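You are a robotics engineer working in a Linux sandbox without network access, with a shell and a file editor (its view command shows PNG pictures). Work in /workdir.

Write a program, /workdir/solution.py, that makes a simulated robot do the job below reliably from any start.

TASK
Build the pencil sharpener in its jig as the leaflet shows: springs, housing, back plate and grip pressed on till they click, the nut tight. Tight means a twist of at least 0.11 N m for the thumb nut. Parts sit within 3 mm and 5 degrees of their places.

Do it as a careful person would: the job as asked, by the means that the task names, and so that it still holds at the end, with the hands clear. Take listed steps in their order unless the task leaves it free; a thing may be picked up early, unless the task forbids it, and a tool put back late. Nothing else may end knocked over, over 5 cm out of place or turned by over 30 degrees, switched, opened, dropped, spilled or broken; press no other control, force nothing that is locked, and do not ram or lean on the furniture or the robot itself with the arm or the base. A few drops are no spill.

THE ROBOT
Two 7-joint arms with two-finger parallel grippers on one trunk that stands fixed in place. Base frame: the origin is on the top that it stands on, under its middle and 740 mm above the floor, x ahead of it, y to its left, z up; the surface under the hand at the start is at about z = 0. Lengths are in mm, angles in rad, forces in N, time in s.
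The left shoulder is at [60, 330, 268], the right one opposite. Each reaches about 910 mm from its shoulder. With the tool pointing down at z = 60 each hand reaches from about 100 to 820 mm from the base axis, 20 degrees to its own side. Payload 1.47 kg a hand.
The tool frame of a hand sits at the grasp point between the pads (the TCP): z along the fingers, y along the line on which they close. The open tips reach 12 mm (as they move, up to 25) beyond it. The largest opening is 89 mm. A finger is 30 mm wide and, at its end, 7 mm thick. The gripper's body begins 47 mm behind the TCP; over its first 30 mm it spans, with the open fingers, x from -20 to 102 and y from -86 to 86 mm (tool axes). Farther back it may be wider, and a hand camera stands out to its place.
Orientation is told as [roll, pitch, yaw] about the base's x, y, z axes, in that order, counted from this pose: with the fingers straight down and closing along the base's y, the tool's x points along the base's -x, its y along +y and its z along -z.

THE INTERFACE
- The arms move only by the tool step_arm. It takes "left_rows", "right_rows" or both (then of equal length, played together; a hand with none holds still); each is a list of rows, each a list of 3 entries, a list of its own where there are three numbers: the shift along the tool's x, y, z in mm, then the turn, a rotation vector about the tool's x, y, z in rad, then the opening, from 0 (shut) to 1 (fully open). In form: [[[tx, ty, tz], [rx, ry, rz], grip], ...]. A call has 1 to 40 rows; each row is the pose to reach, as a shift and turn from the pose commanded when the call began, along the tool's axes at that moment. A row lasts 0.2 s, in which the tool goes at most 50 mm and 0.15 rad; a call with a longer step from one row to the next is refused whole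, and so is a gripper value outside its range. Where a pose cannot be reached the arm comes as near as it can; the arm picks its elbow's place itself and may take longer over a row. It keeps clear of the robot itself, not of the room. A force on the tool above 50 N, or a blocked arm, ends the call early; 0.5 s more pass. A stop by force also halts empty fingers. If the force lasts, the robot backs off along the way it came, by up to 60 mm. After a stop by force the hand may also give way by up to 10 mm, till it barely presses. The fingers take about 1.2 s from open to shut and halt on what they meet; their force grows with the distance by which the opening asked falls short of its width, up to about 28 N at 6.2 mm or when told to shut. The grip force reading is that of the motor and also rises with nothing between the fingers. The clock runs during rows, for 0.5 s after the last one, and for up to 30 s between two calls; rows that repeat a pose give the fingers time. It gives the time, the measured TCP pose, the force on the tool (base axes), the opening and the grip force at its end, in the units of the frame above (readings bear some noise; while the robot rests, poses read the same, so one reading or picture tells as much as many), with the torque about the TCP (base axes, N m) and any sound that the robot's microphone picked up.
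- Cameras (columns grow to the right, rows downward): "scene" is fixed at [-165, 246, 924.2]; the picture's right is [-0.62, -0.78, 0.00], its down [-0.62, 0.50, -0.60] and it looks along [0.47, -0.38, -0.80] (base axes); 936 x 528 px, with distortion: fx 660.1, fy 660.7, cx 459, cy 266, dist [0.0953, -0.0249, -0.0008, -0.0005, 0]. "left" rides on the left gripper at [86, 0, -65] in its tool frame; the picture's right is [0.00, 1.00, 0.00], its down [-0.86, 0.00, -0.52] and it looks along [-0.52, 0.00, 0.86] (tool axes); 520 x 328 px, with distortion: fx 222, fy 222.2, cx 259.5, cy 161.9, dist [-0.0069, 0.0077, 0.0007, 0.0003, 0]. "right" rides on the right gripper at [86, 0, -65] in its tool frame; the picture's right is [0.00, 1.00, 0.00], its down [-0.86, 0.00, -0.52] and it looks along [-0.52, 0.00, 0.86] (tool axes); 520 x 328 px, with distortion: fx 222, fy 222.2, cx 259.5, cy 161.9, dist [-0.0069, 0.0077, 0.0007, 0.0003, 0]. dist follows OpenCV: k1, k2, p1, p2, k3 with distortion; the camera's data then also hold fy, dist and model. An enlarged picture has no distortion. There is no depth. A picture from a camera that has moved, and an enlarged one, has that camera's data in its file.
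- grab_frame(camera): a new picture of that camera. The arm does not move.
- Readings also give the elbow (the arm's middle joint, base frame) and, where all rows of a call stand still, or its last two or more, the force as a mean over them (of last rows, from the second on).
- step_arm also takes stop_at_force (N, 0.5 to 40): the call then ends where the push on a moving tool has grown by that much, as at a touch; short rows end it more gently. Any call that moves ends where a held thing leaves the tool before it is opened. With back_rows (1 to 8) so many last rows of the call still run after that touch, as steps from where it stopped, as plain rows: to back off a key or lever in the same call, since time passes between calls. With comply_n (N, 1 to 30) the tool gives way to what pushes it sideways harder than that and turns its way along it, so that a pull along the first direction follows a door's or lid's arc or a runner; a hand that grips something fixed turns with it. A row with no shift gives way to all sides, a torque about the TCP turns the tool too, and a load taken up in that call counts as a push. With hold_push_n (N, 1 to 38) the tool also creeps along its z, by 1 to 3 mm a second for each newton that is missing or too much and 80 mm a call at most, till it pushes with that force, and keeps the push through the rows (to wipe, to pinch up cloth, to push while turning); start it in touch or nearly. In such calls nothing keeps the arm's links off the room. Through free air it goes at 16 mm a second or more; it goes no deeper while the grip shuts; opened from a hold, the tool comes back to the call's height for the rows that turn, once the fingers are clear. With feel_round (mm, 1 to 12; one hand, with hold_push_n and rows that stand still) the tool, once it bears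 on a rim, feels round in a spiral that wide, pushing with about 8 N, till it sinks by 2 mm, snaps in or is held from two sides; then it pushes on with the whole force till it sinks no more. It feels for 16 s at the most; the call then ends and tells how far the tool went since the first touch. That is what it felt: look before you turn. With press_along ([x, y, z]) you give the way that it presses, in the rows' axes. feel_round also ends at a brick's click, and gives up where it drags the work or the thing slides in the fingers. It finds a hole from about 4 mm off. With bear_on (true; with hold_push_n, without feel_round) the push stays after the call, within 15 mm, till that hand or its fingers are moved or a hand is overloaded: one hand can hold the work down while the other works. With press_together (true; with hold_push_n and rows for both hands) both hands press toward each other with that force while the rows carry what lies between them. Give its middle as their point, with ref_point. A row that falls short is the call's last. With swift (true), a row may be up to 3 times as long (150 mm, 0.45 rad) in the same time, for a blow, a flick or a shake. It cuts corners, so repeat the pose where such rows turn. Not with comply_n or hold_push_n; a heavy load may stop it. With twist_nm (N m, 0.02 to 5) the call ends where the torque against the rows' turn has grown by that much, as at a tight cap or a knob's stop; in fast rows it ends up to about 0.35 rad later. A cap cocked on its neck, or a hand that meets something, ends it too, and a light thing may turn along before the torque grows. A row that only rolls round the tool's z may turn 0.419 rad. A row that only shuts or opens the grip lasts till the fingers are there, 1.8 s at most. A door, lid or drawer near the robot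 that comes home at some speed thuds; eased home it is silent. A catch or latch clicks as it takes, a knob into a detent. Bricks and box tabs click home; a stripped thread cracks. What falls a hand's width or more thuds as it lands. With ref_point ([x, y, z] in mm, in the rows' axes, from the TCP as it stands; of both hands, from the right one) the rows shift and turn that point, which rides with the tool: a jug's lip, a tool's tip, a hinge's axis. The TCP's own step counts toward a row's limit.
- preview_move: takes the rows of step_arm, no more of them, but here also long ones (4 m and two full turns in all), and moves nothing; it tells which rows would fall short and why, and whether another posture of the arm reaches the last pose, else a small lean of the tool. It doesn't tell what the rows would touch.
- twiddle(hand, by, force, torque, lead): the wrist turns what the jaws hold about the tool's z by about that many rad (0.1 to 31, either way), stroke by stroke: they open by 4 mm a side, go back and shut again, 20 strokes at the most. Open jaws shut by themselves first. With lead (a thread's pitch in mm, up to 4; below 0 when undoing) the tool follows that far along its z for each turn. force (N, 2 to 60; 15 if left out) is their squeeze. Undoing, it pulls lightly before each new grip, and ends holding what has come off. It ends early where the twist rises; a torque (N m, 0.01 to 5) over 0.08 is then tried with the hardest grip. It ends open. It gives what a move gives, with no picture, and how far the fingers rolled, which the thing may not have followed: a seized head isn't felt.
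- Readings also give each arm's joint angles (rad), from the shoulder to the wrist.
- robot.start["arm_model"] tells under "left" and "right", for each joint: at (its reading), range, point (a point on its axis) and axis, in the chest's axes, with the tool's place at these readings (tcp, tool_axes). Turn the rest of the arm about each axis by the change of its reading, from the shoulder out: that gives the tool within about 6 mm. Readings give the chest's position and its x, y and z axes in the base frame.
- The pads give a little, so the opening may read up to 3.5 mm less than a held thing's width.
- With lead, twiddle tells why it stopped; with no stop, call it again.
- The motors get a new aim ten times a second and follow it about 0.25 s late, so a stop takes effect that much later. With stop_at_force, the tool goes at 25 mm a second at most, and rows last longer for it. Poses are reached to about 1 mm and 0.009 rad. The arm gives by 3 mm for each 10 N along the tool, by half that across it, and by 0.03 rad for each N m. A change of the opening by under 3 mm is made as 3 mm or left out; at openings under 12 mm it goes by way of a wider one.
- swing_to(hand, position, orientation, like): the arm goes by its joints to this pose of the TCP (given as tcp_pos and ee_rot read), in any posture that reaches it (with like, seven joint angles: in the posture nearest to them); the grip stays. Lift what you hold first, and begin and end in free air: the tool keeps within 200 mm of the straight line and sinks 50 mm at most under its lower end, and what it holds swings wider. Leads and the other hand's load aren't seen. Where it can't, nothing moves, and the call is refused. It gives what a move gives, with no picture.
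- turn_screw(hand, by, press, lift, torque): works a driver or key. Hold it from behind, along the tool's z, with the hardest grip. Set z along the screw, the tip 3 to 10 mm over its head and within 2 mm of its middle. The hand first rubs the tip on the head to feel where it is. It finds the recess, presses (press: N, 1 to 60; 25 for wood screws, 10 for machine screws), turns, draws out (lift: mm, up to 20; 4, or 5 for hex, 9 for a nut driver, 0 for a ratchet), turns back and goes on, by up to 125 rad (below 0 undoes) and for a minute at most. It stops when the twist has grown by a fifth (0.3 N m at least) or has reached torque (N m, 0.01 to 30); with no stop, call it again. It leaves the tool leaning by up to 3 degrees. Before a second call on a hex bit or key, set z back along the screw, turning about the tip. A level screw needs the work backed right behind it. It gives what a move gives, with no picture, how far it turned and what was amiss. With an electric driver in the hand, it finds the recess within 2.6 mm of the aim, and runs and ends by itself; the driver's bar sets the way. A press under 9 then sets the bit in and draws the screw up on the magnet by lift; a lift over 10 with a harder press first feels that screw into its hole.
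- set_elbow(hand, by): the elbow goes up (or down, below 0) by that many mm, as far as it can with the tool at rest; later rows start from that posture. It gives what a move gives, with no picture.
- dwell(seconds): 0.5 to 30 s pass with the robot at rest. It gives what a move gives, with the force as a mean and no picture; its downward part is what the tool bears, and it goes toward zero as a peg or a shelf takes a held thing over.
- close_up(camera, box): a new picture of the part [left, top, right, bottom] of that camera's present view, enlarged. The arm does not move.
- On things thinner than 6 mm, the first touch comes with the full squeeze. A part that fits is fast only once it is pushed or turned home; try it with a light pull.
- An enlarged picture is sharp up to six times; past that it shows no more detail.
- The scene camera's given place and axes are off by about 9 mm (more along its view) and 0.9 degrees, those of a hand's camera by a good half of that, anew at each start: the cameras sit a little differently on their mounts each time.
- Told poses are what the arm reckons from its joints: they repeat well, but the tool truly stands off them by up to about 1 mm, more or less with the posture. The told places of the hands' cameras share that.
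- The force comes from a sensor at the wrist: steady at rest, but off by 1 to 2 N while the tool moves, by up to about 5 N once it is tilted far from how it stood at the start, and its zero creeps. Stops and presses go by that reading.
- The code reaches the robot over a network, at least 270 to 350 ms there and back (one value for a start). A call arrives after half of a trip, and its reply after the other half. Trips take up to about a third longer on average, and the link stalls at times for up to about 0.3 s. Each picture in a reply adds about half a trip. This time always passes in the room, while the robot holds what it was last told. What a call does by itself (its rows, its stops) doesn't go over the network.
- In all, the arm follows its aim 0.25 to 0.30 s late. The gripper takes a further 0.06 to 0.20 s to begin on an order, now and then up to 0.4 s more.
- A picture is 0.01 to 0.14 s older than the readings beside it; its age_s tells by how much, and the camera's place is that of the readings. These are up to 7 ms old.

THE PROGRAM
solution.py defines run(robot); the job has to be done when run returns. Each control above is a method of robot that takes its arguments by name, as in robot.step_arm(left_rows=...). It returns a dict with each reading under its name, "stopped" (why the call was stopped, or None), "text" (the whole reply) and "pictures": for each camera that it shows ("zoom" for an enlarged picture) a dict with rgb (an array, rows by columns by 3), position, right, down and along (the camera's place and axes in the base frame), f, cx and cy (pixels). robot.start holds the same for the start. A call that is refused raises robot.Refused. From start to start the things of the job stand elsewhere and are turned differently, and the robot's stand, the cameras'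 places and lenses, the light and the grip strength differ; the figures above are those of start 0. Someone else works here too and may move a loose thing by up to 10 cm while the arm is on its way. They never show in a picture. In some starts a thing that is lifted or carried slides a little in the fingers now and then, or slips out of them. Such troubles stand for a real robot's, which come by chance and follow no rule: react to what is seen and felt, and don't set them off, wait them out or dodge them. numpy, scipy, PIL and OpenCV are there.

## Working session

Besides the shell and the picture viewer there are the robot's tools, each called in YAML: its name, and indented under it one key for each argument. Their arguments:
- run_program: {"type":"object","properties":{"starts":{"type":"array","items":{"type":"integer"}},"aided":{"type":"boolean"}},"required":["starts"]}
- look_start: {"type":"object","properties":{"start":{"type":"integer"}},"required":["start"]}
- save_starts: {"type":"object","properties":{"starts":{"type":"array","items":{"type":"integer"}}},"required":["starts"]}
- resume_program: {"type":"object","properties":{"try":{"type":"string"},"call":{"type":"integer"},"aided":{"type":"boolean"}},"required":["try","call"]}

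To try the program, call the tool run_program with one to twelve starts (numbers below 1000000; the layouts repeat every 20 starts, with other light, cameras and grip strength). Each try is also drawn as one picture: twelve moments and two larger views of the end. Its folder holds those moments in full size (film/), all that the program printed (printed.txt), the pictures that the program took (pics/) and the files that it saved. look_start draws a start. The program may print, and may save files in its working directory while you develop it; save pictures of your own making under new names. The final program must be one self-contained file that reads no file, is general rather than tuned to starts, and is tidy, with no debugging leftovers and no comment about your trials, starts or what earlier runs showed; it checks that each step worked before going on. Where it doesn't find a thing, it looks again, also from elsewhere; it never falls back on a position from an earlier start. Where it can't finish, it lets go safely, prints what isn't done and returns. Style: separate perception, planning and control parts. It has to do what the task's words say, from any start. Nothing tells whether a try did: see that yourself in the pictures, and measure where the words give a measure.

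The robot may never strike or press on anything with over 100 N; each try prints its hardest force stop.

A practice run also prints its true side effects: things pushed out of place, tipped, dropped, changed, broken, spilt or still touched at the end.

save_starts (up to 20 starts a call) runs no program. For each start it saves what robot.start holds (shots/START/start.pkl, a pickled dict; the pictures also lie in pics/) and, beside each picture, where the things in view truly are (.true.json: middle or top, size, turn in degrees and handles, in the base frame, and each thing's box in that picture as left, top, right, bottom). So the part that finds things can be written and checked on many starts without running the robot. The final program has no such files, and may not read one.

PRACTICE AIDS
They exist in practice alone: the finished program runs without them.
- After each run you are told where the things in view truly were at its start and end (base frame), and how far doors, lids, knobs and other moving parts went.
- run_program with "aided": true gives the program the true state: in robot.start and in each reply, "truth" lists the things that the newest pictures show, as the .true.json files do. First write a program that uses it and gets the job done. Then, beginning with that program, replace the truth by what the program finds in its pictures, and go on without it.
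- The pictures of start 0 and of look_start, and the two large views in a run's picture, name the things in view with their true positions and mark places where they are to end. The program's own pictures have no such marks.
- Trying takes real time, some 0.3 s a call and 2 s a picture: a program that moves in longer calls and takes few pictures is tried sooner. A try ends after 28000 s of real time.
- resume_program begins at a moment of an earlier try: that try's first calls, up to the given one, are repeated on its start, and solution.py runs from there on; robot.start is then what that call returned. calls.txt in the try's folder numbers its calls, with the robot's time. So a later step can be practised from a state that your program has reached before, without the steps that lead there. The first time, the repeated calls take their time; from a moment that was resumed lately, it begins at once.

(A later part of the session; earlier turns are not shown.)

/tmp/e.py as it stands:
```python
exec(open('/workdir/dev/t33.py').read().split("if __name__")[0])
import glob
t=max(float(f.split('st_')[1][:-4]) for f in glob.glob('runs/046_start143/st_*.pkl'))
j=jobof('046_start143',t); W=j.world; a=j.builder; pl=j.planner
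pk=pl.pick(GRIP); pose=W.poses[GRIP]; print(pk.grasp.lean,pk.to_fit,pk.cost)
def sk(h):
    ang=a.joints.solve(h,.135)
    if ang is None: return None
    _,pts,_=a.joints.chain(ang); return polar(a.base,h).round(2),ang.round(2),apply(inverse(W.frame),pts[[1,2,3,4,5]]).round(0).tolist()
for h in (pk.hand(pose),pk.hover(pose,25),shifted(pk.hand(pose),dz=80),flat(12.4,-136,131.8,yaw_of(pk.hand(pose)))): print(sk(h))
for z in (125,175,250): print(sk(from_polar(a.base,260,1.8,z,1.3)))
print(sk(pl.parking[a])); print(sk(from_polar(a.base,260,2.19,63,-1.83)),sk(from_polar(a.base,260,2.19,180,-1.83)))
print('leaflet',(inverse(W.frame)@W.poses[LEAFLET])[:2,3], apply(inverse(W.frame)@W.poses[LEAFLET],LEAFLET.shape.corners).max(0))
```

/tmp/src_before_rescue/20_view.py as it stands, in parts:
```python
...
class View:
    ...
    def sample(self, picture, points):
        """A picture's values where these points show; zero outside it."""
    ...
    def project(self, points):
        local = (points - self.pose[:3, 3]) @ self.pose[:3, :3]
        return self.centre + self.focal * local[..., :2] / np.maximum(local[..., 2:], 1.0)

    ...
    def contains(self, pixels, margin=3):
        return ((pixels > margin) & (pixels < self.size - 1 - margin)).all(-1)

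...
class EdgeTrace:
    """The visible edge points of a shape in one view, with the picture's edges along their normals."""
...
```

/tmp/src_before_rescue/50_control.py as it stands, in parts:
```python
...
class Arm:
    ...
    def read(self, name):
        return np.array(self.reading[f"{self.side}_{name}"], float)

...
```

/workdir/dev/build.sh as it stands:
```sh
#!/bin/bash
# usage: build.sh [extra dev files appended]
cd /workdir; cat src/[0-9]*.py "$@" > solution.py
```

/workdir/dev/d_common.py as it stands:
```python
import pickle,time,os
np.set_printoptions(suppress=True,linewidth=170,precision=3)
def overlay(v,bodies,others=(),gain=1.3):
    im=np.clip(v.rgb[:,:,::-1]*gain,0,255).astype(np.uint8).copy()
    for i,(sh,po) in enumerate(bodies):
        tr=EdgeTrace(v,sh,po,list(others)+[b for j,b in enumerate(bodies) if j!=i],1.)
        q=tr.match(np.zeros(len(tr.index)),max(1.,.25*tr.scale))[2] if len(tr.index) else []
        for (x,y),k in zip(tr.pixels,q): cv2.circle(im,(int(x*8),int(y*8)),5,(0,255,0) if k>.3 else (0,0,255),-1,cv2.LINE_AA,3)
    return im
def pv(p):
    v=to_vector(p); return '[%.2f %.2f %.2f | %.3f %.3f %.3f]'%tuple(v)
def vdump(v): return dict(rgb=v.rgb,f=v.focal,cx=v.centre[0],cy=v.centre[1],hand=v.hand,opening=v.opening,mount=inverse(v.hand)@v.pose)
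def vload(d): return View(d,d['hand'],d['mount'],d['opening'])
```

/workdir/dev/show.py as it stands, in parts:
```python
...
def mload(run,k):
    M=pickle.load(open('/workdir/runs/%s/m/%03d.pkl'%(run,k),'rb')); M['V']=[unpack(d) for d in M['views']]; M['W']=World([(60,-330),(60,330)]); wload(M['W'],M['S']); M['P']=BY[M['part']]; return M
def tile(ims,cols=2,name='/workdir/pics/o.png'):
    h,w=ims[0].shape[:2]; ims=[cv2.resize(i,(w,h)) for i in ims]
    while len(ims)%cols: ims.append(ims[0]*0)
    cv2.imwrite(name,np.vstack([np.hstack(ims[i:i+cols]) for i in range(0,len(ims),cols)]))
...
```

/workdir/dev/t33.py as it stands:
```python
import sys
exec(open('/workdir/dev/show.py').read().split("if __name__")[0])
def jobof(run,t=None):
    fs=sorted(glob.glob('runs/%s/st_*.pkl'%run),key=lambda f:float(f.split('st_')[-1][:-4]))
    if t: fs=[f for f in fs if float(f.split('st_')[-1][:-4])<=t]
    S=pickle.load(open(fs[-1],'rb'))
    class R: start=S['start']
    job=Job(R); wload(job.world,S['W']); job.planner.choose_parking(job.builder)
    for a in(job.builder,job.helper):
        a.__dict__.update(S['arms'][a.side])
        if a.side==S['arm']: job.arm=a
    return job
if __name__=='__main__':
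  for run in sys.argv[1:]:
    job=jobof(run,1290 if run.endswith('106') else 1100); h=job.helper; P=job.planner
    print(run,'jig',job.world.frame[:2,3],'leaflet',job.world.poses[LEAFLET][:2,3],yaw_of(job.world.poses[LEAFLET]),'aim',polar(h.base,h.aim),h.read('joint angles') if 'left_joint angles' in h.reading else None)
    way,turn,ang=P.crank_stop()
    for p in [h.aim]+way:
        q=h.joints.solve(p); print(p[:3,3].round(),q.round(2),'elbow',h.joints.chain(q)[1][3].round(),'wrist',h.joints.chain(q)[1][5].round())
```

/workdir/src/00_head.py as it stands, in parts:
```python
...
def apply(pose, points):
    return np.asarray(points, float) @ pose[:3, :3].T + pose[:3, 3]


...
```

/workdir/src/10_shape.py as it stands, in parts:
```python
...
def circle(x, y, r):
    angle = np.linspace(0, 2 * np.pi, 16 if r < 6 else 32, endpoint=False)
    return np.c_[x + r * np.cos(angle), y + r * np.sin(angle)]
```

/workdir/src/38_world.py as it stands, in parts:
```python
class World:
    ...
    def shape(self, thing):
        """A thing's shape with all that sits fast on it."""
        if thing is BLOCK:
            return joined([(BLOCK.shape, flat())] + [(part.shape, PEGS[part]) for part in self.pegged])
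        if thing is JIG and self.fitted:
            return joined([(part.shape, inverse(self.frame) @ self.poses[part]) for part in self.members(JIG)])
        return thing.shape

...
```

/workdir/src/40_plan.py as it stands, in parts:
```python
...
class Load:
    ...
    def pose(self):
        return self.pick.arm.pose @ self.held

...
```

```bash
cd /workdir && dev/build.sh && python - <<'EOF'
s=open('dev/t33.py').read().split("\nif __name__")[0]
open('dev/j.py','w').write(s+'\n')
EOF
sed -i "1s/.*/exec(open('\/workdir\/dev\/j.py').read())/" /tmp/e.py; python /tmp/e.py 2>&1 | cut -c1-330 | tail -14
```

```text
0.0 True 0.19634954084936207
(array([191.08,   1.82,  35.36,   0.79,  -0.  ]), array([ 1.82, -0.61,  0.  ,  3.22,  0.  ,  0.53, -0.79]), [[180.0, -471.0, 268.0], [325.0, -557.0, 507.0], [288.0, -535.0, 537.0], [81.0, -412.0, 282.0], [81.0, -412.0, 282.0]])
(array([191.08,   1.82,  74.96,   0.79,  -0.  ]), array([ 1.82, -0.86,  0.  ,  3.18,  0.  ,  0.82, -0.79]), [[180.0, -471.0, 268.0], [371.0, -584.0, 458.0], [342.0, -567.0, 498.0], [81.0, -412.0, 321.0], [81.0, -412.0, 321.0]])
(array([191.08,   1.82, 115.36,   0.79,  -0.  ]), array([ 1.82, -1.01,  0.  ,  3.11,  0.  ,  1.04, -0.79]), [[180.0, -471.0, 268.0], [393.0, -597.0, 424.0], [369.0, -583.0, 469.0], [81.0, -412.0, 362.0], [81.0, -412.0, 362.0]])
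(array([199.73,   1.81, 131.8 ,   0.8 ,  -0.  ]), array([ 1.81, -0.98,  0.  ,  3.05,  0.  ,  1.07, -0.8 ]), [[180.0, -471.0, 268.0], [388.0, -597.0, 431.0], [363.0, -582.0, 474.0], [74.0, -407.0, 378.0], [74.0, -407.0, 378.0]])
(array([260. ,   1.8, 125. ,   1.3,  -0. ]), array([ 1.8 , -0.61,  0.  ,  2.9 ,  0.  ,  0.86, -1.3 ]), [[180.0, -471.0, 268.0], [323.0, -560.0, 507.0], [286.0, -537.0, 538.0], [24.0, -374.0, 371.0], [24.0, -374.0, 371.0]])
(array([260. ,   1.8, 175. ,   1.3,  -0. ]), array([ 1.8 , -0.71,  0.  ,  2.8 ,  0.  ,  1.05, -1.3 ]), [[180.0, -471.0, 268.0], [343.0, -572.0, 489.0], [309.0, -551.0, 523.0], [24.0, -374.0, 421.0], [24.0, -374.0, 421.0]])
(array([260. ,   1.8, 250. ,   1.3,  -0. ]), array([ 1.8 , -0.77,  0.  ,  2.62,  0.  ,  1.3 , -1.3 ]), [[180.0, -471.0, 268.0], [353.0, -579.0, 478.0], [321.0, -559.0, 514.0], [24.0, -374.0, 496.0], [24.0, -374.0, 496.0]])
(array([260. ,   0.4, 600. ,   0. ,  -0. ]), array([ 0.4 , -0.26,  0.  ,  1.12,  0.  ,  2.28, -0.  ]), [[180.0, -471.0, 268.0], [151.0, -541.0, 551.0], [170.0, -494.0, 564.0], [249.0, -301.0, 846.0], [249.0, -301.0, 846.0]])
(array([260.  ,   2.19,  63.  ,  -1.83,  -0.  ]), array([ 2.19, -0.39,  0.  ,  2.97,  0.  ,  0.56,  1.83]), [[180.0, -471.0, 268.0], [290.0, -490.0, 538.0], [243.0, -482.0, 558.0], [-2.0, -440.0, 309.0], [-2.0, -440.0, 309.0]]) (array([260.  ,   2.19, 180.  ,  -1.83,  -0.  ]), array([ 2.19, -0.72,  0.  ,  2.79,  0.  ,  1.07,  1.
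leaflet [256.755 121.462] [336.757 341.362 262.975]
```

```bash
cd /workdir && awk '/== fit the drawer/,/== end/' runs/046_start107/log.txt | cut -c1-200 | head -32; echo; awk '/== fit the drawer/,/== saved after fit the drawer/' runs/046_start136/log.txt | cut -c1-200 | head -70
```

```text
== fit the drawer call 296 t 486.2 real 666 cpu 63 pics 89
   approach right fit [452.26   1.55 102.63  -2.06  -0.  ] w46 aside0.0 lean0.0 c0.5 t497.4
  069 locate drawer 0.56 [-1.2 0.7 0.1|-0.000 -0.000 0.001] True truth[-0.4 -0.3 -0.5] yaw -119.0 tilt 0
  070 locate drawer 0.51 [0.3 0.1 0.0|-0.000 -0.000 0.001] True truth[-0.7 -0.2 -0.6] yaw -119.0 tilt 0
  071 locate_held drawer 0.61 (firm 0.61 loose 0.61) [0.0 0.1 -0.3|-0.003 -0.012 0.002]  truth[-0.8 -0.8 -0.6] yaw -119.0 tilt 0
  072 locate_held drawer 0.63 (firm 0.63 loose 0.63) [0.1 0.0 -0.4|-0.003 -0.008 0.002]  truth[-0.8  0.  -1.1] yaw -119.0 tilt 0
   grasp w 46.1 now 46.1 F[-0.3  0.4 -0.5]
   # 312 step_arm stopped in row 8 (right hand): the held thing left the tool; the commanded pose is now the measured one  [149.2, 31.6, 134.9] t 513.9
!! Setback in 'fit the drawer': the part slipped out of the fingers. call 312
   seek drawer 0.05 [187.45  -4.22]
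   seek_fallen 073 drawer 0.28 at [279.27 -73.61  21.51] tilt 1.58 views 6 truth[-86.7 119.6  -0.3] yaw -60.0 tilt 90
   seek drawer 0.05 [195.17  64.85]
   seek_fallen 074 drawer 0.38 at [170.19  58.97  21.67] tilt 1.58 views 6 truth[-0.6  0.5 -0.4] yaw -60.0 tilt 90
   seek drawer 0.05 [206.2   62.32]
   seek_fallen 075 drawer 0.42 at [170.26  59.34  21.58] tilt 1.58 views 6 truth[-0.6 -0.  -0.3] yaw -60.0 tilt 90
   seek drawer 0.06 [ 325.38 -398.13]
   seek_fallen 076 drawer 0.53 at [ 110.04 -778.5    22.9 ] tilt 1.63 views 6 truth[ 82.9 824.5  -0.4] yaw -60.0 tilt 90
   # 353 swing_to REFUSED it found no way there; nothing moved
   seek drawer 0.06 [205.35  77.96]
   seek_fallen 077 drawer 0.28 at [-368.89  263.37   21.26] tilt 1.57 views 6 truth[ 561.9 -163.3   -0.2] yaw -60.0 tilt 90
   seek drawer 0.05 [237.33  -0.83]
   seek_fallen 078 drawer 0.51 at [-277.03  362.13   23.43] tilt 1.57 views 6 truth[ 446.5 -302.5   -2.4] yaw -60.0 tilt 90
   seek drawer 0.14 [220.69  88.68]
   seek_fallen 079 drawer 0.36 at [171.35  58.7   21.59] tilt 1.58 views 6 truth[-1.6  0.5 -0.4] yaw -60.0 tilt 90
   seek drawer 0.06 [ 325.52 -398.36]
   seek_fallen 080 drawer 0.52 at [ 113.9  -778.58   22.9 ] tilt 1.63 views 6 truth[ 79.1 824.6  -0.4] yaw -60.0 tilt 90
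   approach right FETCH [422.45  -1.45  92.25  -0.12   0.  ] w46 aside-13 lean0 c3.2 t663.8
  081 locate drawer 0.14 [-0.2 0.0 -3.0|0.010 -0.000 -0.001] False truth[ 83.2 827.5  -0.4] yaw -60.0 tilt 90
!! Setback in 'fit the drawer': the drawer isn't where it was. call 393
   seek drawer 0.00 [ 178.08 -625.82]
   seek_fallen 082 drawer 0.27 at [ 290.22 -678.43   21.55] tilt 1.58 views 6 truth[-97.1 778.5  -0.4] yaw -60.0 tilt 90
   seek drawer 0.06 [ 325.3  -398.34]

== fit the drawer call 333 t 527.4 real 730 cpu 56 pics 94
   approach right fit [312.08   1.02 102.63  -1.13  -0.  ] w46 aside0.0 lean0.0 c0.3 t536.3
  074 locate drawer 0.58 [-0.5 -0.2 -0.0|0.000 0.000 0.002] True truth[-0.4  0.4 -0.4] yaw -96.0 tilt 0
  075 locate drawer 0.53 [-0.8 0.1 -0.1|0.000 0.000 0.003] True truth[ 0.3  0.2 -0.4] yaw -96.0 tilt 0
  076 locate_held drawer 0.61 (firm 0.61 loose 0.61) [0.5 0.5 -0.1|-0.004 -0.009 0.002]  truth[ 0.2  0.2 -0.9] yaw -96.0 tilt 0
  077 locate_held drawer 0.64 (firm 0.64 loose 0.64) [0.6 0.5 -0.3|-0.003 -0.006 0.002]  truth[ 0.6  0.1 -0.3] yaw -96.0 tilt 0
   grasp w 45.8 now 45.8 F[-0.2  0.5  0.3]
DROP B drawer [ 226.47 -104.59   83.48]
!! Setback in 'fit the drawer': dropped on purpose. call 349
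   seek drawer 0.06 [193.96 -20.38]
   seek_fallen 078 drawer 0.38 at [198.23 -42.99  20.69] tilt 1.57 views 6 truth[0.4 0.2 0.3] yaw -172.0 tilt 90
   seek drawer 0.08 [197.07 -19.73]
   seek_fallen 079 drawer 0.41 at [193.03  10.54  23.34] tilt 1.57 views 6 truth[-2.5  0.1 -2.3] yaw -172.0 tilt 90
   seek drawer 0.28 [203.24 -23.27]
   seek_fallen 080 drawer 0.40 at [193.28   7.72  22.17] tilt 1.59 views 6 truth[-2.1  3.1 -0.5] yaw -172.0 tilt 90
   seek drawer 0.09 [202.42 -10.48]
   seek_fallen 081 drawer 0.31 at [173.57 -19.04  21.8 ] tilt 1.59 views 6 truth[-4.8 -3.6 -0.2] yaw -172.0 tilt 90
   seek drawer 0.06 [ -13.36 -338.48]
   seek_fallen 082 drawer 0.35 at [ 342.17 -809.68   23.49] tilt 1.57 views 6 truth[-121.6  784.9   -2.5] yaw -172.0 tilt 90
   seek drawer 0.07 [192.52  29.6 ]
   seek_fallen 083 drawer 0.48 at [-393.07  231.15   23.48] tilt 1.58 views 6 truth[ 561.9 -240.3   -2.4] yaw -172.0 tilt 90
   seek drawer 0.05 [ 441.6  -483.72]
   seek_fallen 084 drawer 0.19 at [ 493.98 -532.99   21.2 ] tilt 1.56 views 6 truth[-297.7  490.    -0.4] yaw -172.0 tilt 90
   seek drawer 0.03 [  30.47 -719.33]
   seek_fallen 085 drawer 0.35 at [-114.68 -628.19   21.39] tilt 1.57 views 6 truth[334.4 623.2  -0.4] yaw -172.0 tilt 90
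   calibrate left [2.6 3.2 -3.8|-0.003 -0.003 0.000] jig [246.8 -170.3 0.8|0.000 0.000 -0.002]
!! Setback in 'fit the drawer': there is no way to take the drawer. call 462
   seek drawer 0.00 [0. 0.]
   seek_fallen 086 drawer 0.00 at [0.  0.  0.4] tilt 0.00 views 0 truth[195.  -16.   -6.4] yaw -172.0 tilt 90
   seek drawer 0.08 [208.53  -9.  ]
   seek_fallen 087 drawer 0.53 at [198.78 -41.94  21.83] tilt 1.59 views 6 truth[-0.  -0.8 -0.2] yaw -172.0 tilt 90
   seek drawer 0.11 [194.49 -12.56]
   seek_fallen 088 drawer 0.38 at [225.75  -9.01  22.76] tilt 1.62 views 6 truth[-3.9 -3.9 -0.5] yaw -172.0 tilt 90
   seek drawer 0.04 [ 418.3  -493.24]
   seek_fallen 089 drawer 0.37 at [-127.39 -298.01   22.02] tilt 1.61 views 6 truth[322.6 255.   -0.1] yaw -172.0 tilt 90
   seek drawer 0.09 [197.68 -19.88]
   seek_fallen 090 drawer 0.26 at [225.79 -17.79  19.93] tilt 1.52 views 6 truth[-3.8  3.  -0.4] yaw -172.0 tilt 90
   seek drawer 0.06 [ 117.16 -133.8 ]
   seek_fallen 091 drawer 0.42 at [-373.42  209.97   23.4 ] tilt 1.57 views 6 truth[ 541.4 -226.7   -2.4] yaw -172.0 tilt 90
   seek drawer 0.05 [ 438.61 -491.71]
   seek_fallen 092 drawer 0.19 at [-153.84 -345.69   22.31] tilt 1.61 views 6 truth[321.8 329.5  -0.4] yaw -172.0 tilt 90
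   seek drawer 0.06 [ 118.15 -133.56]
   seek_fallen 093 drawer 0.42 at [-265.81  220.37   23.36] tilt 1.57 views 6 truth[ 487.9 -235.9   -2.4] yaw -172.0 tilt 90
   approach right FETCH [381.58   1.23  96.06   0.48   0.47] w46 aside13 lean0.47 c0.9 t891.0
  094 locate drawer 0.25 [0.1 3.0 1.7|0.070 -0.001 0.002] False truth[ 1.3 -2.3 -0.2] yaw -172.0 tilt 90
!! Setback in 'fit the drawer': the drawer isn't where it was. call 545
   seek drawer 0.06 [195.81 -14.86]
   seek_fallen 095 drawer 0.43 at [191.79  10.38  20.74] tilt 1.56 views 6 truth[-0.4  0.4  0. ] yaw -172.0 tilt 90
   seek drawer 0.08 [197.46 -19.56]
   seek_fallen 096 drawer 0.32 at [233.7 285.   23.4] tilt 1.57 views 6 truth[ -16.5 -285.6   -2.4] yaw -172.0 tilt 90
   seek drawer 0.10 [201.67  -9.38]
   seek_fallen 097 drawer 0.54 at [199.76 -42.71  23.26] tilt 1.56 views 6 truth[-1.2 -0.1 -2.5] yaw -172.0 tilt 90
   seek drawer 0.06 [ -13.03 -338.32]
   seek_fallen 098 drawer 0.35 at [ 355.23 -814.66   23.59] tilt 1.58 views 6 truth[-134.6  789.9   -2.4] yaw -172.0 tilt 90
   seek drawer 0.10 [196.78 -19.26]
   seek_fallen 099 drawer 0.54 at [193.54  11.35  23.11] tilt 1.57 views 6 truth[-2.3 -0.6 -2.1] yaw -172.0 tilt 90
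   seek drawer 0.05 [ 441.43 -483.99]
   seek_fallen 100 drawer 0.30 at [ 619.8  -417.84   22.06] tilt 1.59 views 6 truth[-426.6  428.8   -0.4] yaw -172.0 tilt 90
   seek drawer 0.05 [ 438.41 -491.8 ]
   seek_fallen 101 drawer 0.19 at [-101.3  -348.41   20.73] tilt 1.54 views 6 truth[323.3 332.3  -0.5] yaw -172.0 tilt 90
   seek drawer 0.05 [ 221.16 -285.31]
   seek_fallen 102 drawer 0.38 at [-242.49  263.29   23.37] tilt 1.57 views 6 truth[ 464.3 -275.4   -2.4] yaw -172.0 tilt 90
   approach right FETCH [341.42   1.16  95.59   0.56   0.  ] w42 aside-13 lean0 c4.1 t1043.7
  103 locate drawer 0.20 [-0.7 -0.1 -1.9|-0.000 0.001 0.000] False truth[-1.4 -2.4 -2. ] yaw -172.0 tilt 90
!! Setback in 'fit the drawer': the drawer isn't where it was. call 632
   seek drawer 0.06 [192.36 -16.71]
   seek_fallen 104 drawer 0.18 at [ 182.27 -173.69   22.04] tilt 1.57 views 6 truth[ 12.4 130.6  -1. ] yaw -172.0 tilt 90
   seek drawer 0.08 [197.48 -19.61]
   seek_fallen 105 drawer 0.29 at [232.11 287.26  21.38] tilt 1.57 views 6 truth[ -15.  -287.7   -0.4] yaw -172.0 tilt 90
   seek drawer 0.10 [201.57  -9.05]
```

```bash
cd /workdir && cat dev/off.py | cut -c1-200; cat > dev/crop.py <<'EOF'
"""crop.py run:k ... : crops round the true place of the part, with the fit drawn"""
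exec(open('/workdir/dev/show.py').read().split("if __name__")[0])
TN={'drawer':'clear drawer','roller':'fluted roller','grip':'crank grip','spring 1':'feed spring','spring 2':'feed spring'}
def crops(M,pose=None,n=3,draw=True,size=400,at=None):
    P=M['P']; pose=M['pose'] if pose is None else pose; c=apply(pose,P.shape.middle)
    T=[t for t in M['truth'] if t['name']==TN.get(P.name,P.name)]
    if T and at is None: c=np.array(min(T,key=lambda t:np.linalg.norm(t['centre']-c))['centre'])
    out=[]
    for v in M['V']:
        p=v.project(c); s=v.focal/np.linalg.norm(c-v.pose[:3,3]); h=int((np.ptp(P.shape.corners,axis=0).max()*.75+8)*s)
        if v.contains(p,h*0.3) and v.sample(v.clear,c[None])[0]>.5 and len(out)<n:
            im=cv2.resize(cv2.getRectSubPix(v.rgb[...,::-1].copy(),(2*h,2*h),tuple(map(float,p))),(size,size),interpolation=cv2.INTER_CUBIC)
            if draw:
                tr=EdgeTrace(v,P.shape,pose,[],0)
                for q in ((tr.pixels-p)*size/(2*h)+size/2-.5).round().astype(int): cv2.circle(im,tuple(map(int,q)),0,(0,255,0),-1)
            out.append(im)
    return out+[np.zeros((size,size,3),np.uint8)]*(n-len(out))
if __name__=='__main__':
    ims=[]
    for a in sys.argv[1:]:
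        run,k=a.split(':'); ims+=crops(mload(run,int(k)),draw=not os.environ.get('RAW'))
    tile(ims,3)
EOF
python dev/crop.py 046_start136:78 046_start107:75 046_start136:94 2>&1 | tail -3 | cut -c1-200
```

```text
import glob,sys
for f in sorted(glob.glob('/workdir/src/[0-9]*.py')): exec(open(f).read())
exec(open('/workdir/dev/d_common.py').read())
sys.path.insert(0,'/workdir/dev'); from mont import mont
```

View /workdir/pics/o.png

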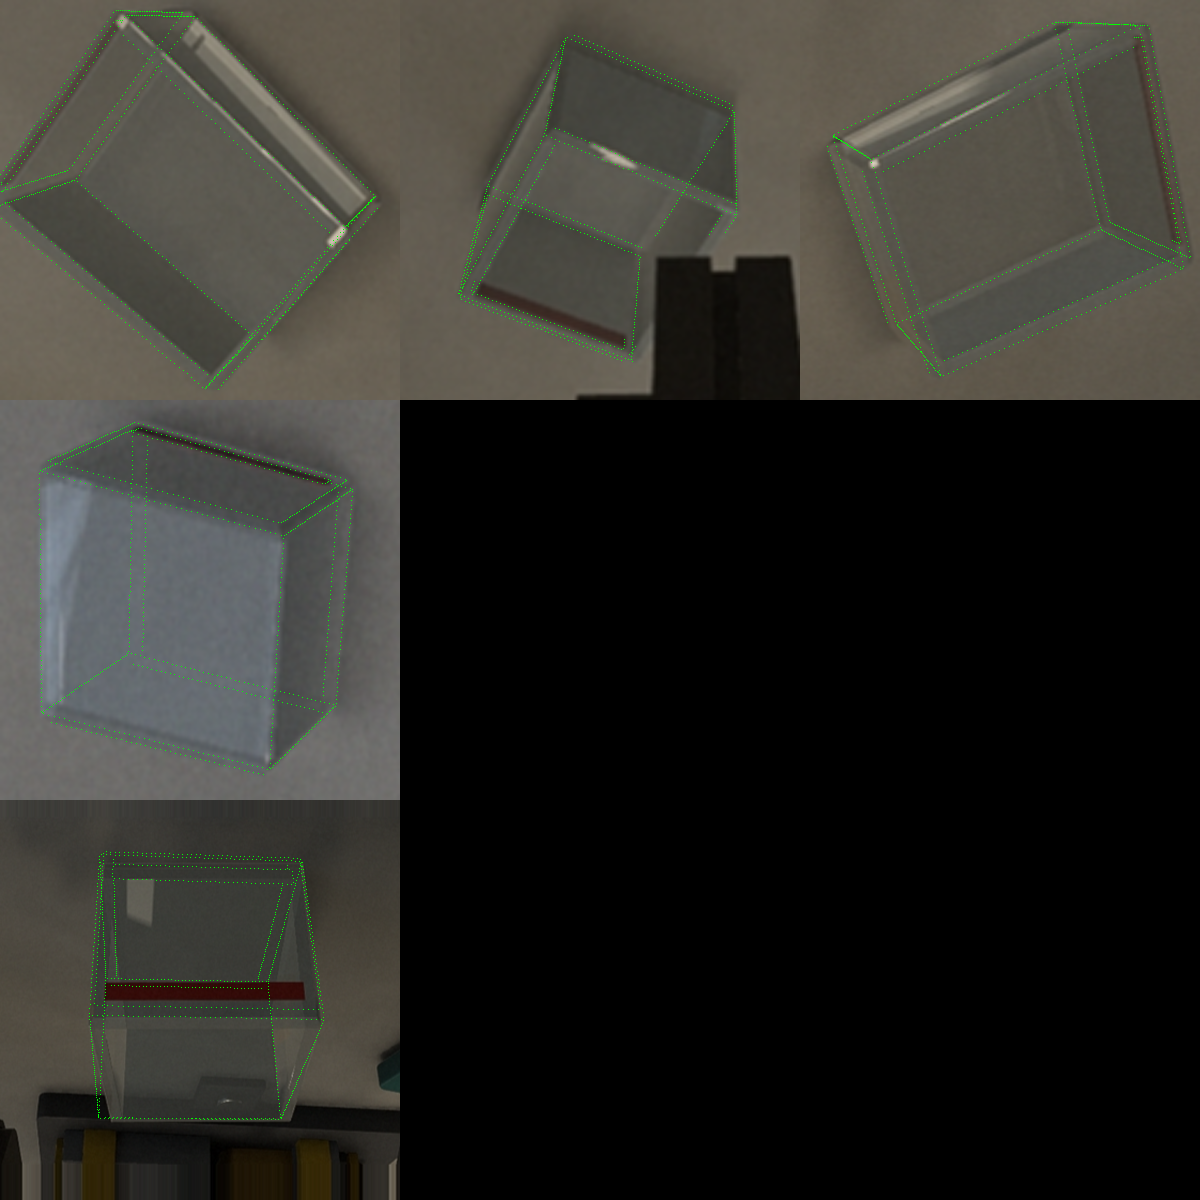

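```bash
cd /workdir && f(){ awk "/== fit the $2/,/== saved after fit the $2/" runs/046_start$1/log.txt | grep -v "^   seek \|locate_jig" | sed 's/; the commanded pose is now the measured one//' | cut -c1-175; }; f 108 front | head -36; echo; f 108 spindle | sed -n '6,30p'
```

```text
== fit the front plate call 108 t 177.4 real 246 cpu 21 pics 38
   approach right fit [539.43   1.28 104.57  -0.98  -0.  ] w58 aside0.0 lean0.0 c0.2 t187.2
  015 locate front plate 0.70 [-0.3 -0.2 -0.2|0.000 -0.000 0.001] True truth[-0.  -0.2 -0.2] yaw -73.0 tilt 0
  016 locate front plate 0.70 [0.1 0.1 0.2|0.000 -0.000 -0.002] True truth[-0.  -0.4 -0.4] yaw -73.0 tilt 0
  017 locate_held front plate 0.71 (firm 0.71 loose 0.71) [-0.0 0.1 -0.0|-0.005 0.003 -0.001]  truth[-0.  -0.  -0.4] yaw -73.0 tilt 0
   # 120 step_arm stopped in row 1 (right hand): the held thing left the tool  [216.5, 186.1, 54.5] t 198.3
!! Setback in 'fit the front plate': the part slipped out of the fingers. call 120
   # 122 swing_to stopped (right hand): the held thing left the tool thud [229.2, 190.9, 164.9] t 202.0
!! Setback in 'fit the front plate': a swing of the right arm ended early: stopped (right hand): the held thing left the tool. call 122
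   seek_fallen 018 front plate 0.69 at [243.91 181.63   0.4 ] tilt 0.00 views 6 truth[ 0.2 -0.  -0.4] yaw -44.0 tilt 0
   approach right fit [525.39   1.24 104.57  -0.44  -0.  ] w58 aside0.0 lean0.0 c0.1 t249.6
  019 locate front plate 0.69 [0.2 -0.2 0.0|0.000 -0.000 -0.001] True truth[-0.   0.  -0.4] yaw -44.0 tilt 0
  020 locate front plate 0.70 [-0.3 -0.1 -0.3|0.000 -0.000 -0.003] True truth[ 0.1  0.2 -0.1] yaw -44.0 tilt 0
  021 locate_held front plate 0.69 (firm 0.69 loose 0.69) [0.4 0.1 -0.1|-0.001 0.004 -0.003]  truth[ 0.   0.4 -0.3] yaw -44.0 tilt 0
   # 146 step_arm stopped in row 1 (right hand): the held thing left the tool  [230.1, 167.3, 58.6] t 261.0
!! Setback in 'fit the front plate': the part slipped out of the fingers. call 146
   seek_fallen 022 front plate 0.18 at [276.02 181.65  97.53] tilt 0.87 views 6 truth[11.2  9.1 63.7] yaw 92.0 tilt 0
   # 163 swing_to stopped (right hand): the held thing left the tool  [272.0, 151.2, 218.5] t 307.7
!! Setback in 'fit the front plate': a swing of the right arm ended early: stopped (right hand): the held thing left the tool. call 163
   seek_fallen 023 front plate 0.73 at [246.52 183.42   0.4 ] tilt 0.00 views 6 truth[-0.5 -0.3 -0.4] yaw 74.0 tilt 0
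   approach right fit [547.88   1.19 104.57   1.68  -0.  ] w58 aside0.0 lean0.0 c1.1 t355.1
  024 locate front plate 0.70 [-0.0 -0.1 -0.1|0.000 -0.000 -0.002] True truth[-0.6 -0.3 -0.3] yaw 74.0 tilt 0
  025 locate front plate 0.74 [-0.2 -0.1 0.1|0.000 -0.000 -0.001] True truth[-0.7 -0.4 -0.4] yaw 74.0 tilt 0
  026 locate_held front plate 0.73 (firm 0.73 loose 0.73) [0.2 0.1 -0.1|-0.003 0.001 -0.003]  truth[-0.4  0.3 -0.5] yaw 74.0 tilt 0
  027 locate_held front plate 0.72 (firm 0.72 loose 0.72) [0.3 0.1 -0.1|-0.003 0.000 -0.003]  truth[ 0.4 -0.   0.1] yaw 74.0 tilt 0
   grasp w 58.0 now 58.0 F[ 0.4 -0.5 -0.3]
   # 191 step_arm stopped in row 5 (right hand): the held thing left the tool  [289.6, 84.1, 87.6] t 372.3
!! Setback in 'fit the front plate': the part slipped out of the fingers. call 191
   seek_fallen 028 front plate 0.72 at [256.16 155.76   0.4 ] tilt 0.00 views 6 truth[ 0.2 -0.5 -0.4] yaw 71.0 tilt 0
   approach right fit [525.29   1.15 104.57   1.67  -0.  ] w58 aside0.0 lean0.0 c0.4 t417.4
  029 locate front plate 0.05 [1.4 -1.3 0.0|0.000 -0.000 -0.079] False truth[-81.1  31.8  -0.4] yaw 70.0 tilt 0
!! Setback in 'fit the front plate': the front plate isn't where it was. call 210
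   seek_fallen 030 front plate 0.76 at [174.09 187.99   0.4 ] tilt 0.00 views 6 truth[-0.5  0.  -0.4] yaw 70.0 tilt 0
   approach right fit [527.89   1.32 104.57   1.47  -0.  ] w58 aside0.0 lean0.0 c0.4 t464.9
  031 locate front plate 0.71 [0.0 0.3 -0.1|0.000 -0.000 0.001] True truth[-0.4  0.2 -0.3] yaw 70.0 tilt 0
  032 locate front plate 0.75 [-0.0 -0.2 -0.1|0.000 -0.000 -0.001] True truth[-0.4  0.1 -0.2] yaw 70.0 tilt 0

  105 locate_held spindle 0.67 (firm 0.67 loose 0.69) [-0.1 0.1 -0.3|0.002 -0.003 -0.014]  truth[-0.5  0.4 -0.1] yaw -79.0 tilt 0
  106 locate_held spindle 0.71 (firm 0.71 loose 0.73) [-0.1 0.1 -0.3|0.003 -0.002 -0.023]  truth[-0.6  0.6 -0. ] yaw -79.0 tilt 0
   grasp w 8.0 now 8.0 F[ 0.2 -0.3  0. ]
DROP B spindle [ 281.78 -206.87   71.84]
!! Setback in 'fit the spindle': dropped on purpose. call 513
   seek_fallen 107 spindle 0.42 at [ 300.37 -232.58   31.61] tilt 1.93 views 6 truth[ 0.   0.8 -0.8] yaw 3.0 tilt 111
   seek_fallen 108 spindle 0.32 at [ 302.06 -231.41    9.37] tilt 1.65 views 6 truth[ 2.3 -0.5  3.5] yaw 3.0 tilt 111
   seek_fallen 109 spindle 0.29 at [ 232.19 -224.32   16.54] tilt 1.67 views 6 truth[-10.4   5.    3.9] yaw 3.0 tilt 111
   seek_fallen 110 spindle 0.35 at [ 288.21 -246.24   10.  ] tilt 1.66 views 6 truth[11.5  1.6  3.9] yaw 3.0 tilt 111
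   seek_fallen 111 spindle 0.38 at [ 220.11 -223.29    8.95] tilt 1.63 views 6 truth[ 1.5 -8.4  3.7] yaw 3.0 tilt 111
   seek_fallen 112 spindle 0.46 at [ 302.79 -245.76    9.04] tilt 1.63 views 6 truth[-1.1  5.1  4.3] yaw 3.0 tilt 111
   seek_fallen 113 spindle 0.27 at [296.28 101.86   0.38] tilt 0.01 views 6 truth[ -36.7 -326.2  -29.4] yaw 3.0 tilt 111
   seek_fallen 114 spindle 0.44 at [-238.35   98.71    9.17] tilt 1.63 views 6 truth[ 459.2 -321.8    4. ] yaw 3.0 tilt 111
   approach right FETCH [213.73   0.51  71.05  -0.84  -0.  ] w8 aside0 lean0 c3.5 t1130.8
  115 locate spindle 0.12 [-2.6 -2.2 0.7|-0.056 0.067 0.005] False truth[-0.9  4.7  4.4] yaw 3.0 tilt 111
!! Setback in 'fit the spindle': the spindle isn't where it was. call 603
   seek_fallen 116 spindle 0.37 at [ 300.16 -232.36   30.79] tilt 1.93 views 6 truth[ 0.2  0.4 -0. ] yaw 3.0 tilt 111
   seek_fallen 117 spindle 0.31 at [ 287.91 -240.87    8.54] tilt 1.62 views 6 truth[13.2 -1.1  3.7] yaw 3.0 tilt 111
   seek_fallen 118 spindle 0.34 at [ 294.76 -233.86    9.09] tilt 1.64 views 6 truth[ 8.9 -1.1  3.5] yaw 3.0 tilt 111
   seek_fallen 119 spindle 0.33 at [ 287.62 -246.47    9.71] tilt 1.65 views 6 truth[11.8  1.3  3.9] yaw 3.0 tilt 111
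   seek_fallen 120 spindle 0.36 at [ 295.09 -208.86    8.98] tilt 1.63 views 6 truth[ 9.2 -6.9  3.8] yaw 3.0 tilt 111
   seek_fallen 121 spindle 0.39 at [ 497.02 -753.67   16.76] tilt 1.67 views 6 truth[-196.9  511.2    3.9] yaw 3.0 tilt 111
   seek_fallen 122 spindle 0.46 at [-237.57   99.39    9.05] tilt 1.63 views 6 truth[ 458.4 -322.9    4. ] yaw 3.0 tilt 111
   seek_fallen 123 spindle 0.26 at [308.06 254.69   9.6 ] tilt 1.65 views 6 truth[  -3.4 -473.8    7.8] yaw 3.0 tilt 111
   approach right FETCH [504.02   2.12  76.57   1.06   0.47] w8 aside13 lean0.47 c4.4 t1321.9
```

```bash
cd /workdir && f(){ awk "/== fit the $2/,/== saved after fit the $2/" runs/046_start$1/log.txt | grep -v "^   seek \|locate_jig" | sed 's/; the commanded pose is now the measured one//' | cut -c1-175; }; f 109 spindle | sed -n '7,60p'; f 109 roller | head -50
```

```text
  132 locate_held spindle 0.70 (firm 0.70 loose 0.72) [0.2 -0.1 -0.5|-0.001 0.005 -0.002]  truth[ 0.1 -0.1  0.2] yaw -81.0 tilt 0
   grasp w 8.1 now 8.1 F[ 0.1 -0.3 -0.8]
DROP B spindle [ 358.23 -260.03   67.59]
!! Setback in 'fit the spindle': dropped on purpose. call 639
   seek_fallen 133 spindle 0.42 at [ 377.49 -309.6     9.25] tilt 1.64 views 6 truth[ 0.   0.4 -0.7] yaw -158.0 tilt 95
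   seek_fallen 134 spindle 0.54 at [ 378.98 -310.47    9.46] tilt 1.65 views 6 truth[1.  1.5 0.6] yaw -158.0 tilt 95
   seek_fallen 135 spindle 0.25 at [ -84.8  -107.84    9.92] tilt 1.65 views 6 truth[ 476.5 -201.9   -0. ] yaw -158.0 tilt 95
   seek_fallen 136 spindle 0.47 at [ 375.33 -310.35    9.77] tilt 1.65 views 6 truth[2.8 1.2 0.1] yaw -158.0 tilt 95
   seek_fallen 137 spindle 0.39 at [-129.5   205.67   16.84] tilt 1.67 views 6 truth[ 553.8 -552.9   -0.1] yaw -158.0 tilt 95
   seek_fallen 138 spindle 0.40 at [ 415.73 -802.22   16.69] tilt 1.67 views 6 truth[  5.1 434.3  -0. ] yaw -158.0 tilt 95
   seek_fallen 139 spindle 0.44 at [ 373.31 -317.15    9.5 ] tilt 1.64 views 6 truth[ 3.8  7.9 -0.1] yaw -158.0 tilt 95
   seek_fallen 140 spindle 0.34 at [-234.25  122.57    9.36] tilt 1.64 views 6 truth[ 659.4 -473.4   -0. ] yaw -158.0 tilt 95
   approach right FETCH [371.05  -0.4   72.07   2.11  -1.1 ] w8 aside-16 lean-1.1 c0.9 t1273.1
  141 locate spindle 0.34 [1.4 1.2 -0.4|0.011 -0.013 -0.001] True truth[2.2 1.3 0.6] yaw -158.0 tilt 95
  142 locate spindle 0.33 [0.3 0.4 -0.9|0.007 -0.008 -0.001] True truth[2.3 0.4 0.7] yaw -158.0 tilt 95
  143 locate_held spindle 0.37 (firm 0.37 loose 0.38) [0.6 0.4 -1.0|-0.007 0.007 -0.030]  truth[2.4 0.5 1. ] yaw -158.0 tilt 94
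  144 locate_held spindle 0.35 (firm 0.35 loose 0.36) [0.4 0.5 -1.1|-0.010 -0.001 -0.029]  truth[1.9 0.4 1.1] yaw -158.0 tilt 94
   grasp w 7.5 now 7.5 F[-0.2 -0.7  2.5]
  145 locate_held spindle 0.36 (firm 0.36 loose 0.38) [0.3 0.4 -1.1|-0.009 -0.000 0.022]  truth[0.6 1.9 0.1] yaw 149.0 tilt 0
  146 locate_held spindle 0.37 (firm 0.37 loose 0.39) [0.6 0.8 -1.4|-0.010 -0.007 0.018]  truth[-0.1  2.7  0.3] yaw 146.0 tilt 1
  148 locate_fitted bush 0.69 [-0.2 0.5 0.0|-0.000 -0.000 -0.000] seat [-1.1 -0.4 0.0|-0.000 -0.000 -0.001]  truth[ 0.7  0.4 -0. ] yaw 24.0 tilt 0
   line_up 14 [0.3 0.5 -0.1|0.000 -0.006 -0.000]
   # 746 step_arm touch  [229.1, -152.8, 109.2] t 1332.3
   feel_down [0.2 -0.4 0.0|0.000 -0.001 -0.000] F[ 1.1 -0.7 -0.4] w7.5
  149 locate_fitted spindle 0.53 [0.4 -0.1 -0.0|-0.005 -0.002 -0.231] seat [1.7 0.6 -0.0|-0.005 -0.001 -0.481]  truth[ 0.3  0.3 -0.1] yaw 146.0 tilt 0
  150 seated spindle 0.44 [0.3 -0.2 -0.0|-0.004 0.000 -0.124] seat [1.6 0.6 -0.0|-0.004 0.000 -0.124] True truth[ 0.6  1.4 -0.1] yaw 146.0 tilt 0
== saved after fit the spindle call 750
== fit the roller call 750 t 1337.3 real 1986 cpu 234 pics 220
   approach right fit [257.96  -0.14  90.03  -0.     0.  ] w12 aside0.0 lean0.0 c0.0 t1347.9
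  151 locate pegged block 0.82 [-0.1 0.1 -0.1|-0.000 -0.000 0.004] True truth[0.4 0.5 6.1] yaw -81.0 tilt 0
  152 locate roller 0.83 [-0.0 -0.1 -0.0|-0.000 0.000 0.000] True truth[ 0.7 -0.4 -0.1] yaw -81.0 tilt 0
  153 locate roller 0.85 [-0.1 -0.0 -0.0|-0.000 -0.000 -0.000] True truth[ 0.7 -0.5 -0.1] yaw -81.0 tilt 0
  154 locate_held roller 0.87 (firm 0.87 loose 0.88) [0.2 -0.0 -0.5|-0.000 -0.000 -0.002]  truth[ 0.7  0.3 -0.1] yaw -73.0 tilt 0
  155 locate_held roller 0.87 (firm 0.87 loose 0.87) [0.2 -0.0 -0.5|-0.000 -0.000 -0.002]  truth[0.3 0.7 0.4] yaw -73.0 tilt 0
   grasp w 11.2 now 11.2 F[ 0.5 -0.3 -0.1]
  156 locate_held roller 0.87 (firm 0.87 loose 0.88) [0.2 -0.0 -0.5|-0.000 -0.000 -0.002]  truth[ 0.5  0.4 -0.1] yaw -65.0 tilt 0
   # 772 step_arm touch  [233.1, -166.1, 131.2] t 1372.5
!! Setback in 'fit the roller': the roller met something above its seat. call 772
  157 locate_held roller 0.87 (firm 0.87 loose 0.87) [0.2 -0.0 -0.5|-0.000 -0.001 -0.002]  truth[ 0.3  1.  -0. ] yaw -66.0 tilt 0
  158 locate_held roller 0.52 (firm 0.37 loose 0.52) SLID [18.9 1.2 -37.0|0.000 0.825 -0.002]  truth[-3.8  1.7 26.6] yaw -66.0 tilt 0
  159 locate_held roller 0.32 (firm 0.32 loose 0.45) [2.3 -0.0 -0.3|-0.000 0.001 -0.002]  truth[ 2.3  0.3 -0.2] yaw -66.0 tilt 0
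  161 locate_fitted spindle 0.30 [0.2 -0.7 0.0|-0.015 0.033 -0.123] seat [1.7 0.6 -0.0|-0.005 -0.001 -0.481]  truth[0.9 2.8 0.2] yaw 146.0 tilt 3
   line_up 29 [-0.4 -0.8 0.1|-0.004 0.003 -0.000]
   # 788 step_arm touch  [236.3, -166.5, 120.3] t 1401.1
   # 791 step_arm touch  [237.9, -166.2, 120.6] t 1404.8
   # 795 step_arm touch  [236.1, -165.7, 120.3] t 1409.8
   # 800 step_arm touch  [236.9, -165.6, 120.3] t 1416.1
   # 805 step_arm touch  [237.0, -167.0, 120.1] t 1422.4
   # 808 step_arm touch  [238.3, -165.6, 120.3] t 1426.1
   # 811 step_arm touch  [236.7, -166.8, 120.3] t 1429.8
   # 814 step_arm touch  [236.8, -164.9, 120.3] t 1433.6
   # 819 step_arm touch  [238.1, -166.7, 120.7] t 1439.9
   # 824 step_arm touch  [238.7, -166.0, 120.5] t 1446.1
   # 829 step_arm touch  [235.7, -166.9, 120.3] t 1452.4
   # 833 step_arm touch  [236.6, -164.3, 120.4] t 1457.3
   # 836 step_arm touch  [237.8, -166.9, 120.6] t 1461.0
!! Setback in 'fit the roller': the roller catches on something. call 836
  162 locate_held roller 0.81 (firm 0.81 loose 0.85) [-0.1 0.0 -0.5|-0.000 -0.005 -0.002]  truth[0.1 0.9 0.2] yaw -67.0 tilt 3
  163 locate_held roller 0.67 (firm 0.67 loose 0.68) [0.1 -0.0 -0.5|0.000 0.003 -0.002]  truth[-0.8  0.2 -0.1] yaw -67.0 tilt 3
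  165 locate_fitted spindle 0.32 [-1.3 -1.8 -0.0|-0.005 -0.007 0.238] seat [1.7 0.6 -0.0|-0.005 -0.001 -0.481]  truth[2.8 2.5 0.3] yaw 149.0 tilt 2
   line_up 29 [0.1 0.3 -0.0|0.000 0.000 0.001]
   # 849 step_arm touch  [235.0, -166.2, 120.5] t 1481.2
   # 853 step_arm touch  [235.8, -166.1, 120.3] t 1486.3
   # 856 step_arm touch  [234.4, -166.4, 120.4] t 1490.0
   # 861 step_arm touch  [235.0, -165.7, 120.3] t 1496.2
   # 865 step_arm touch  [235.1, -165.8, 120.3] t 1501.2
   # 869 step_arm touch  [235.7, -165.6, 120.3] t 1506.2
   # 873 step_arm touch  [234.2, -166.6, 120.4] t 1511.3
   # 876 step_arm touch  [234.1, -165.1, 120.4] t 1515.1
   # 879 step_arm touch  [235.8, -166.4, 120.2] t 1518.8
   # 882 step_arm touch  [236.6, -165.3, 120.4] t 1522.5
   # 887 step_arm touch  [233.9, -166.1, 120.4] t 1528.8
   # 892 step_arm touch  [234.8, -164.8, 120.5] t 1535.1
   # 896 step_arm touch  [236.0, -167.4, 120.4] t 1540.1
!! Setback in 'fit the roller': the roller catches on something. call 896
  166 locate_held roller 0.81 (firm 0.81 loose 0.85) [-0.1 0.0 -0.5|-0.000 -0.005 -0.002]  truth[-0.2  0.1  1.1] yaw -67.0 tilt 3
   # 905 step_arm touch  [181.8, -78.2, 45.4] t 1556.6
```

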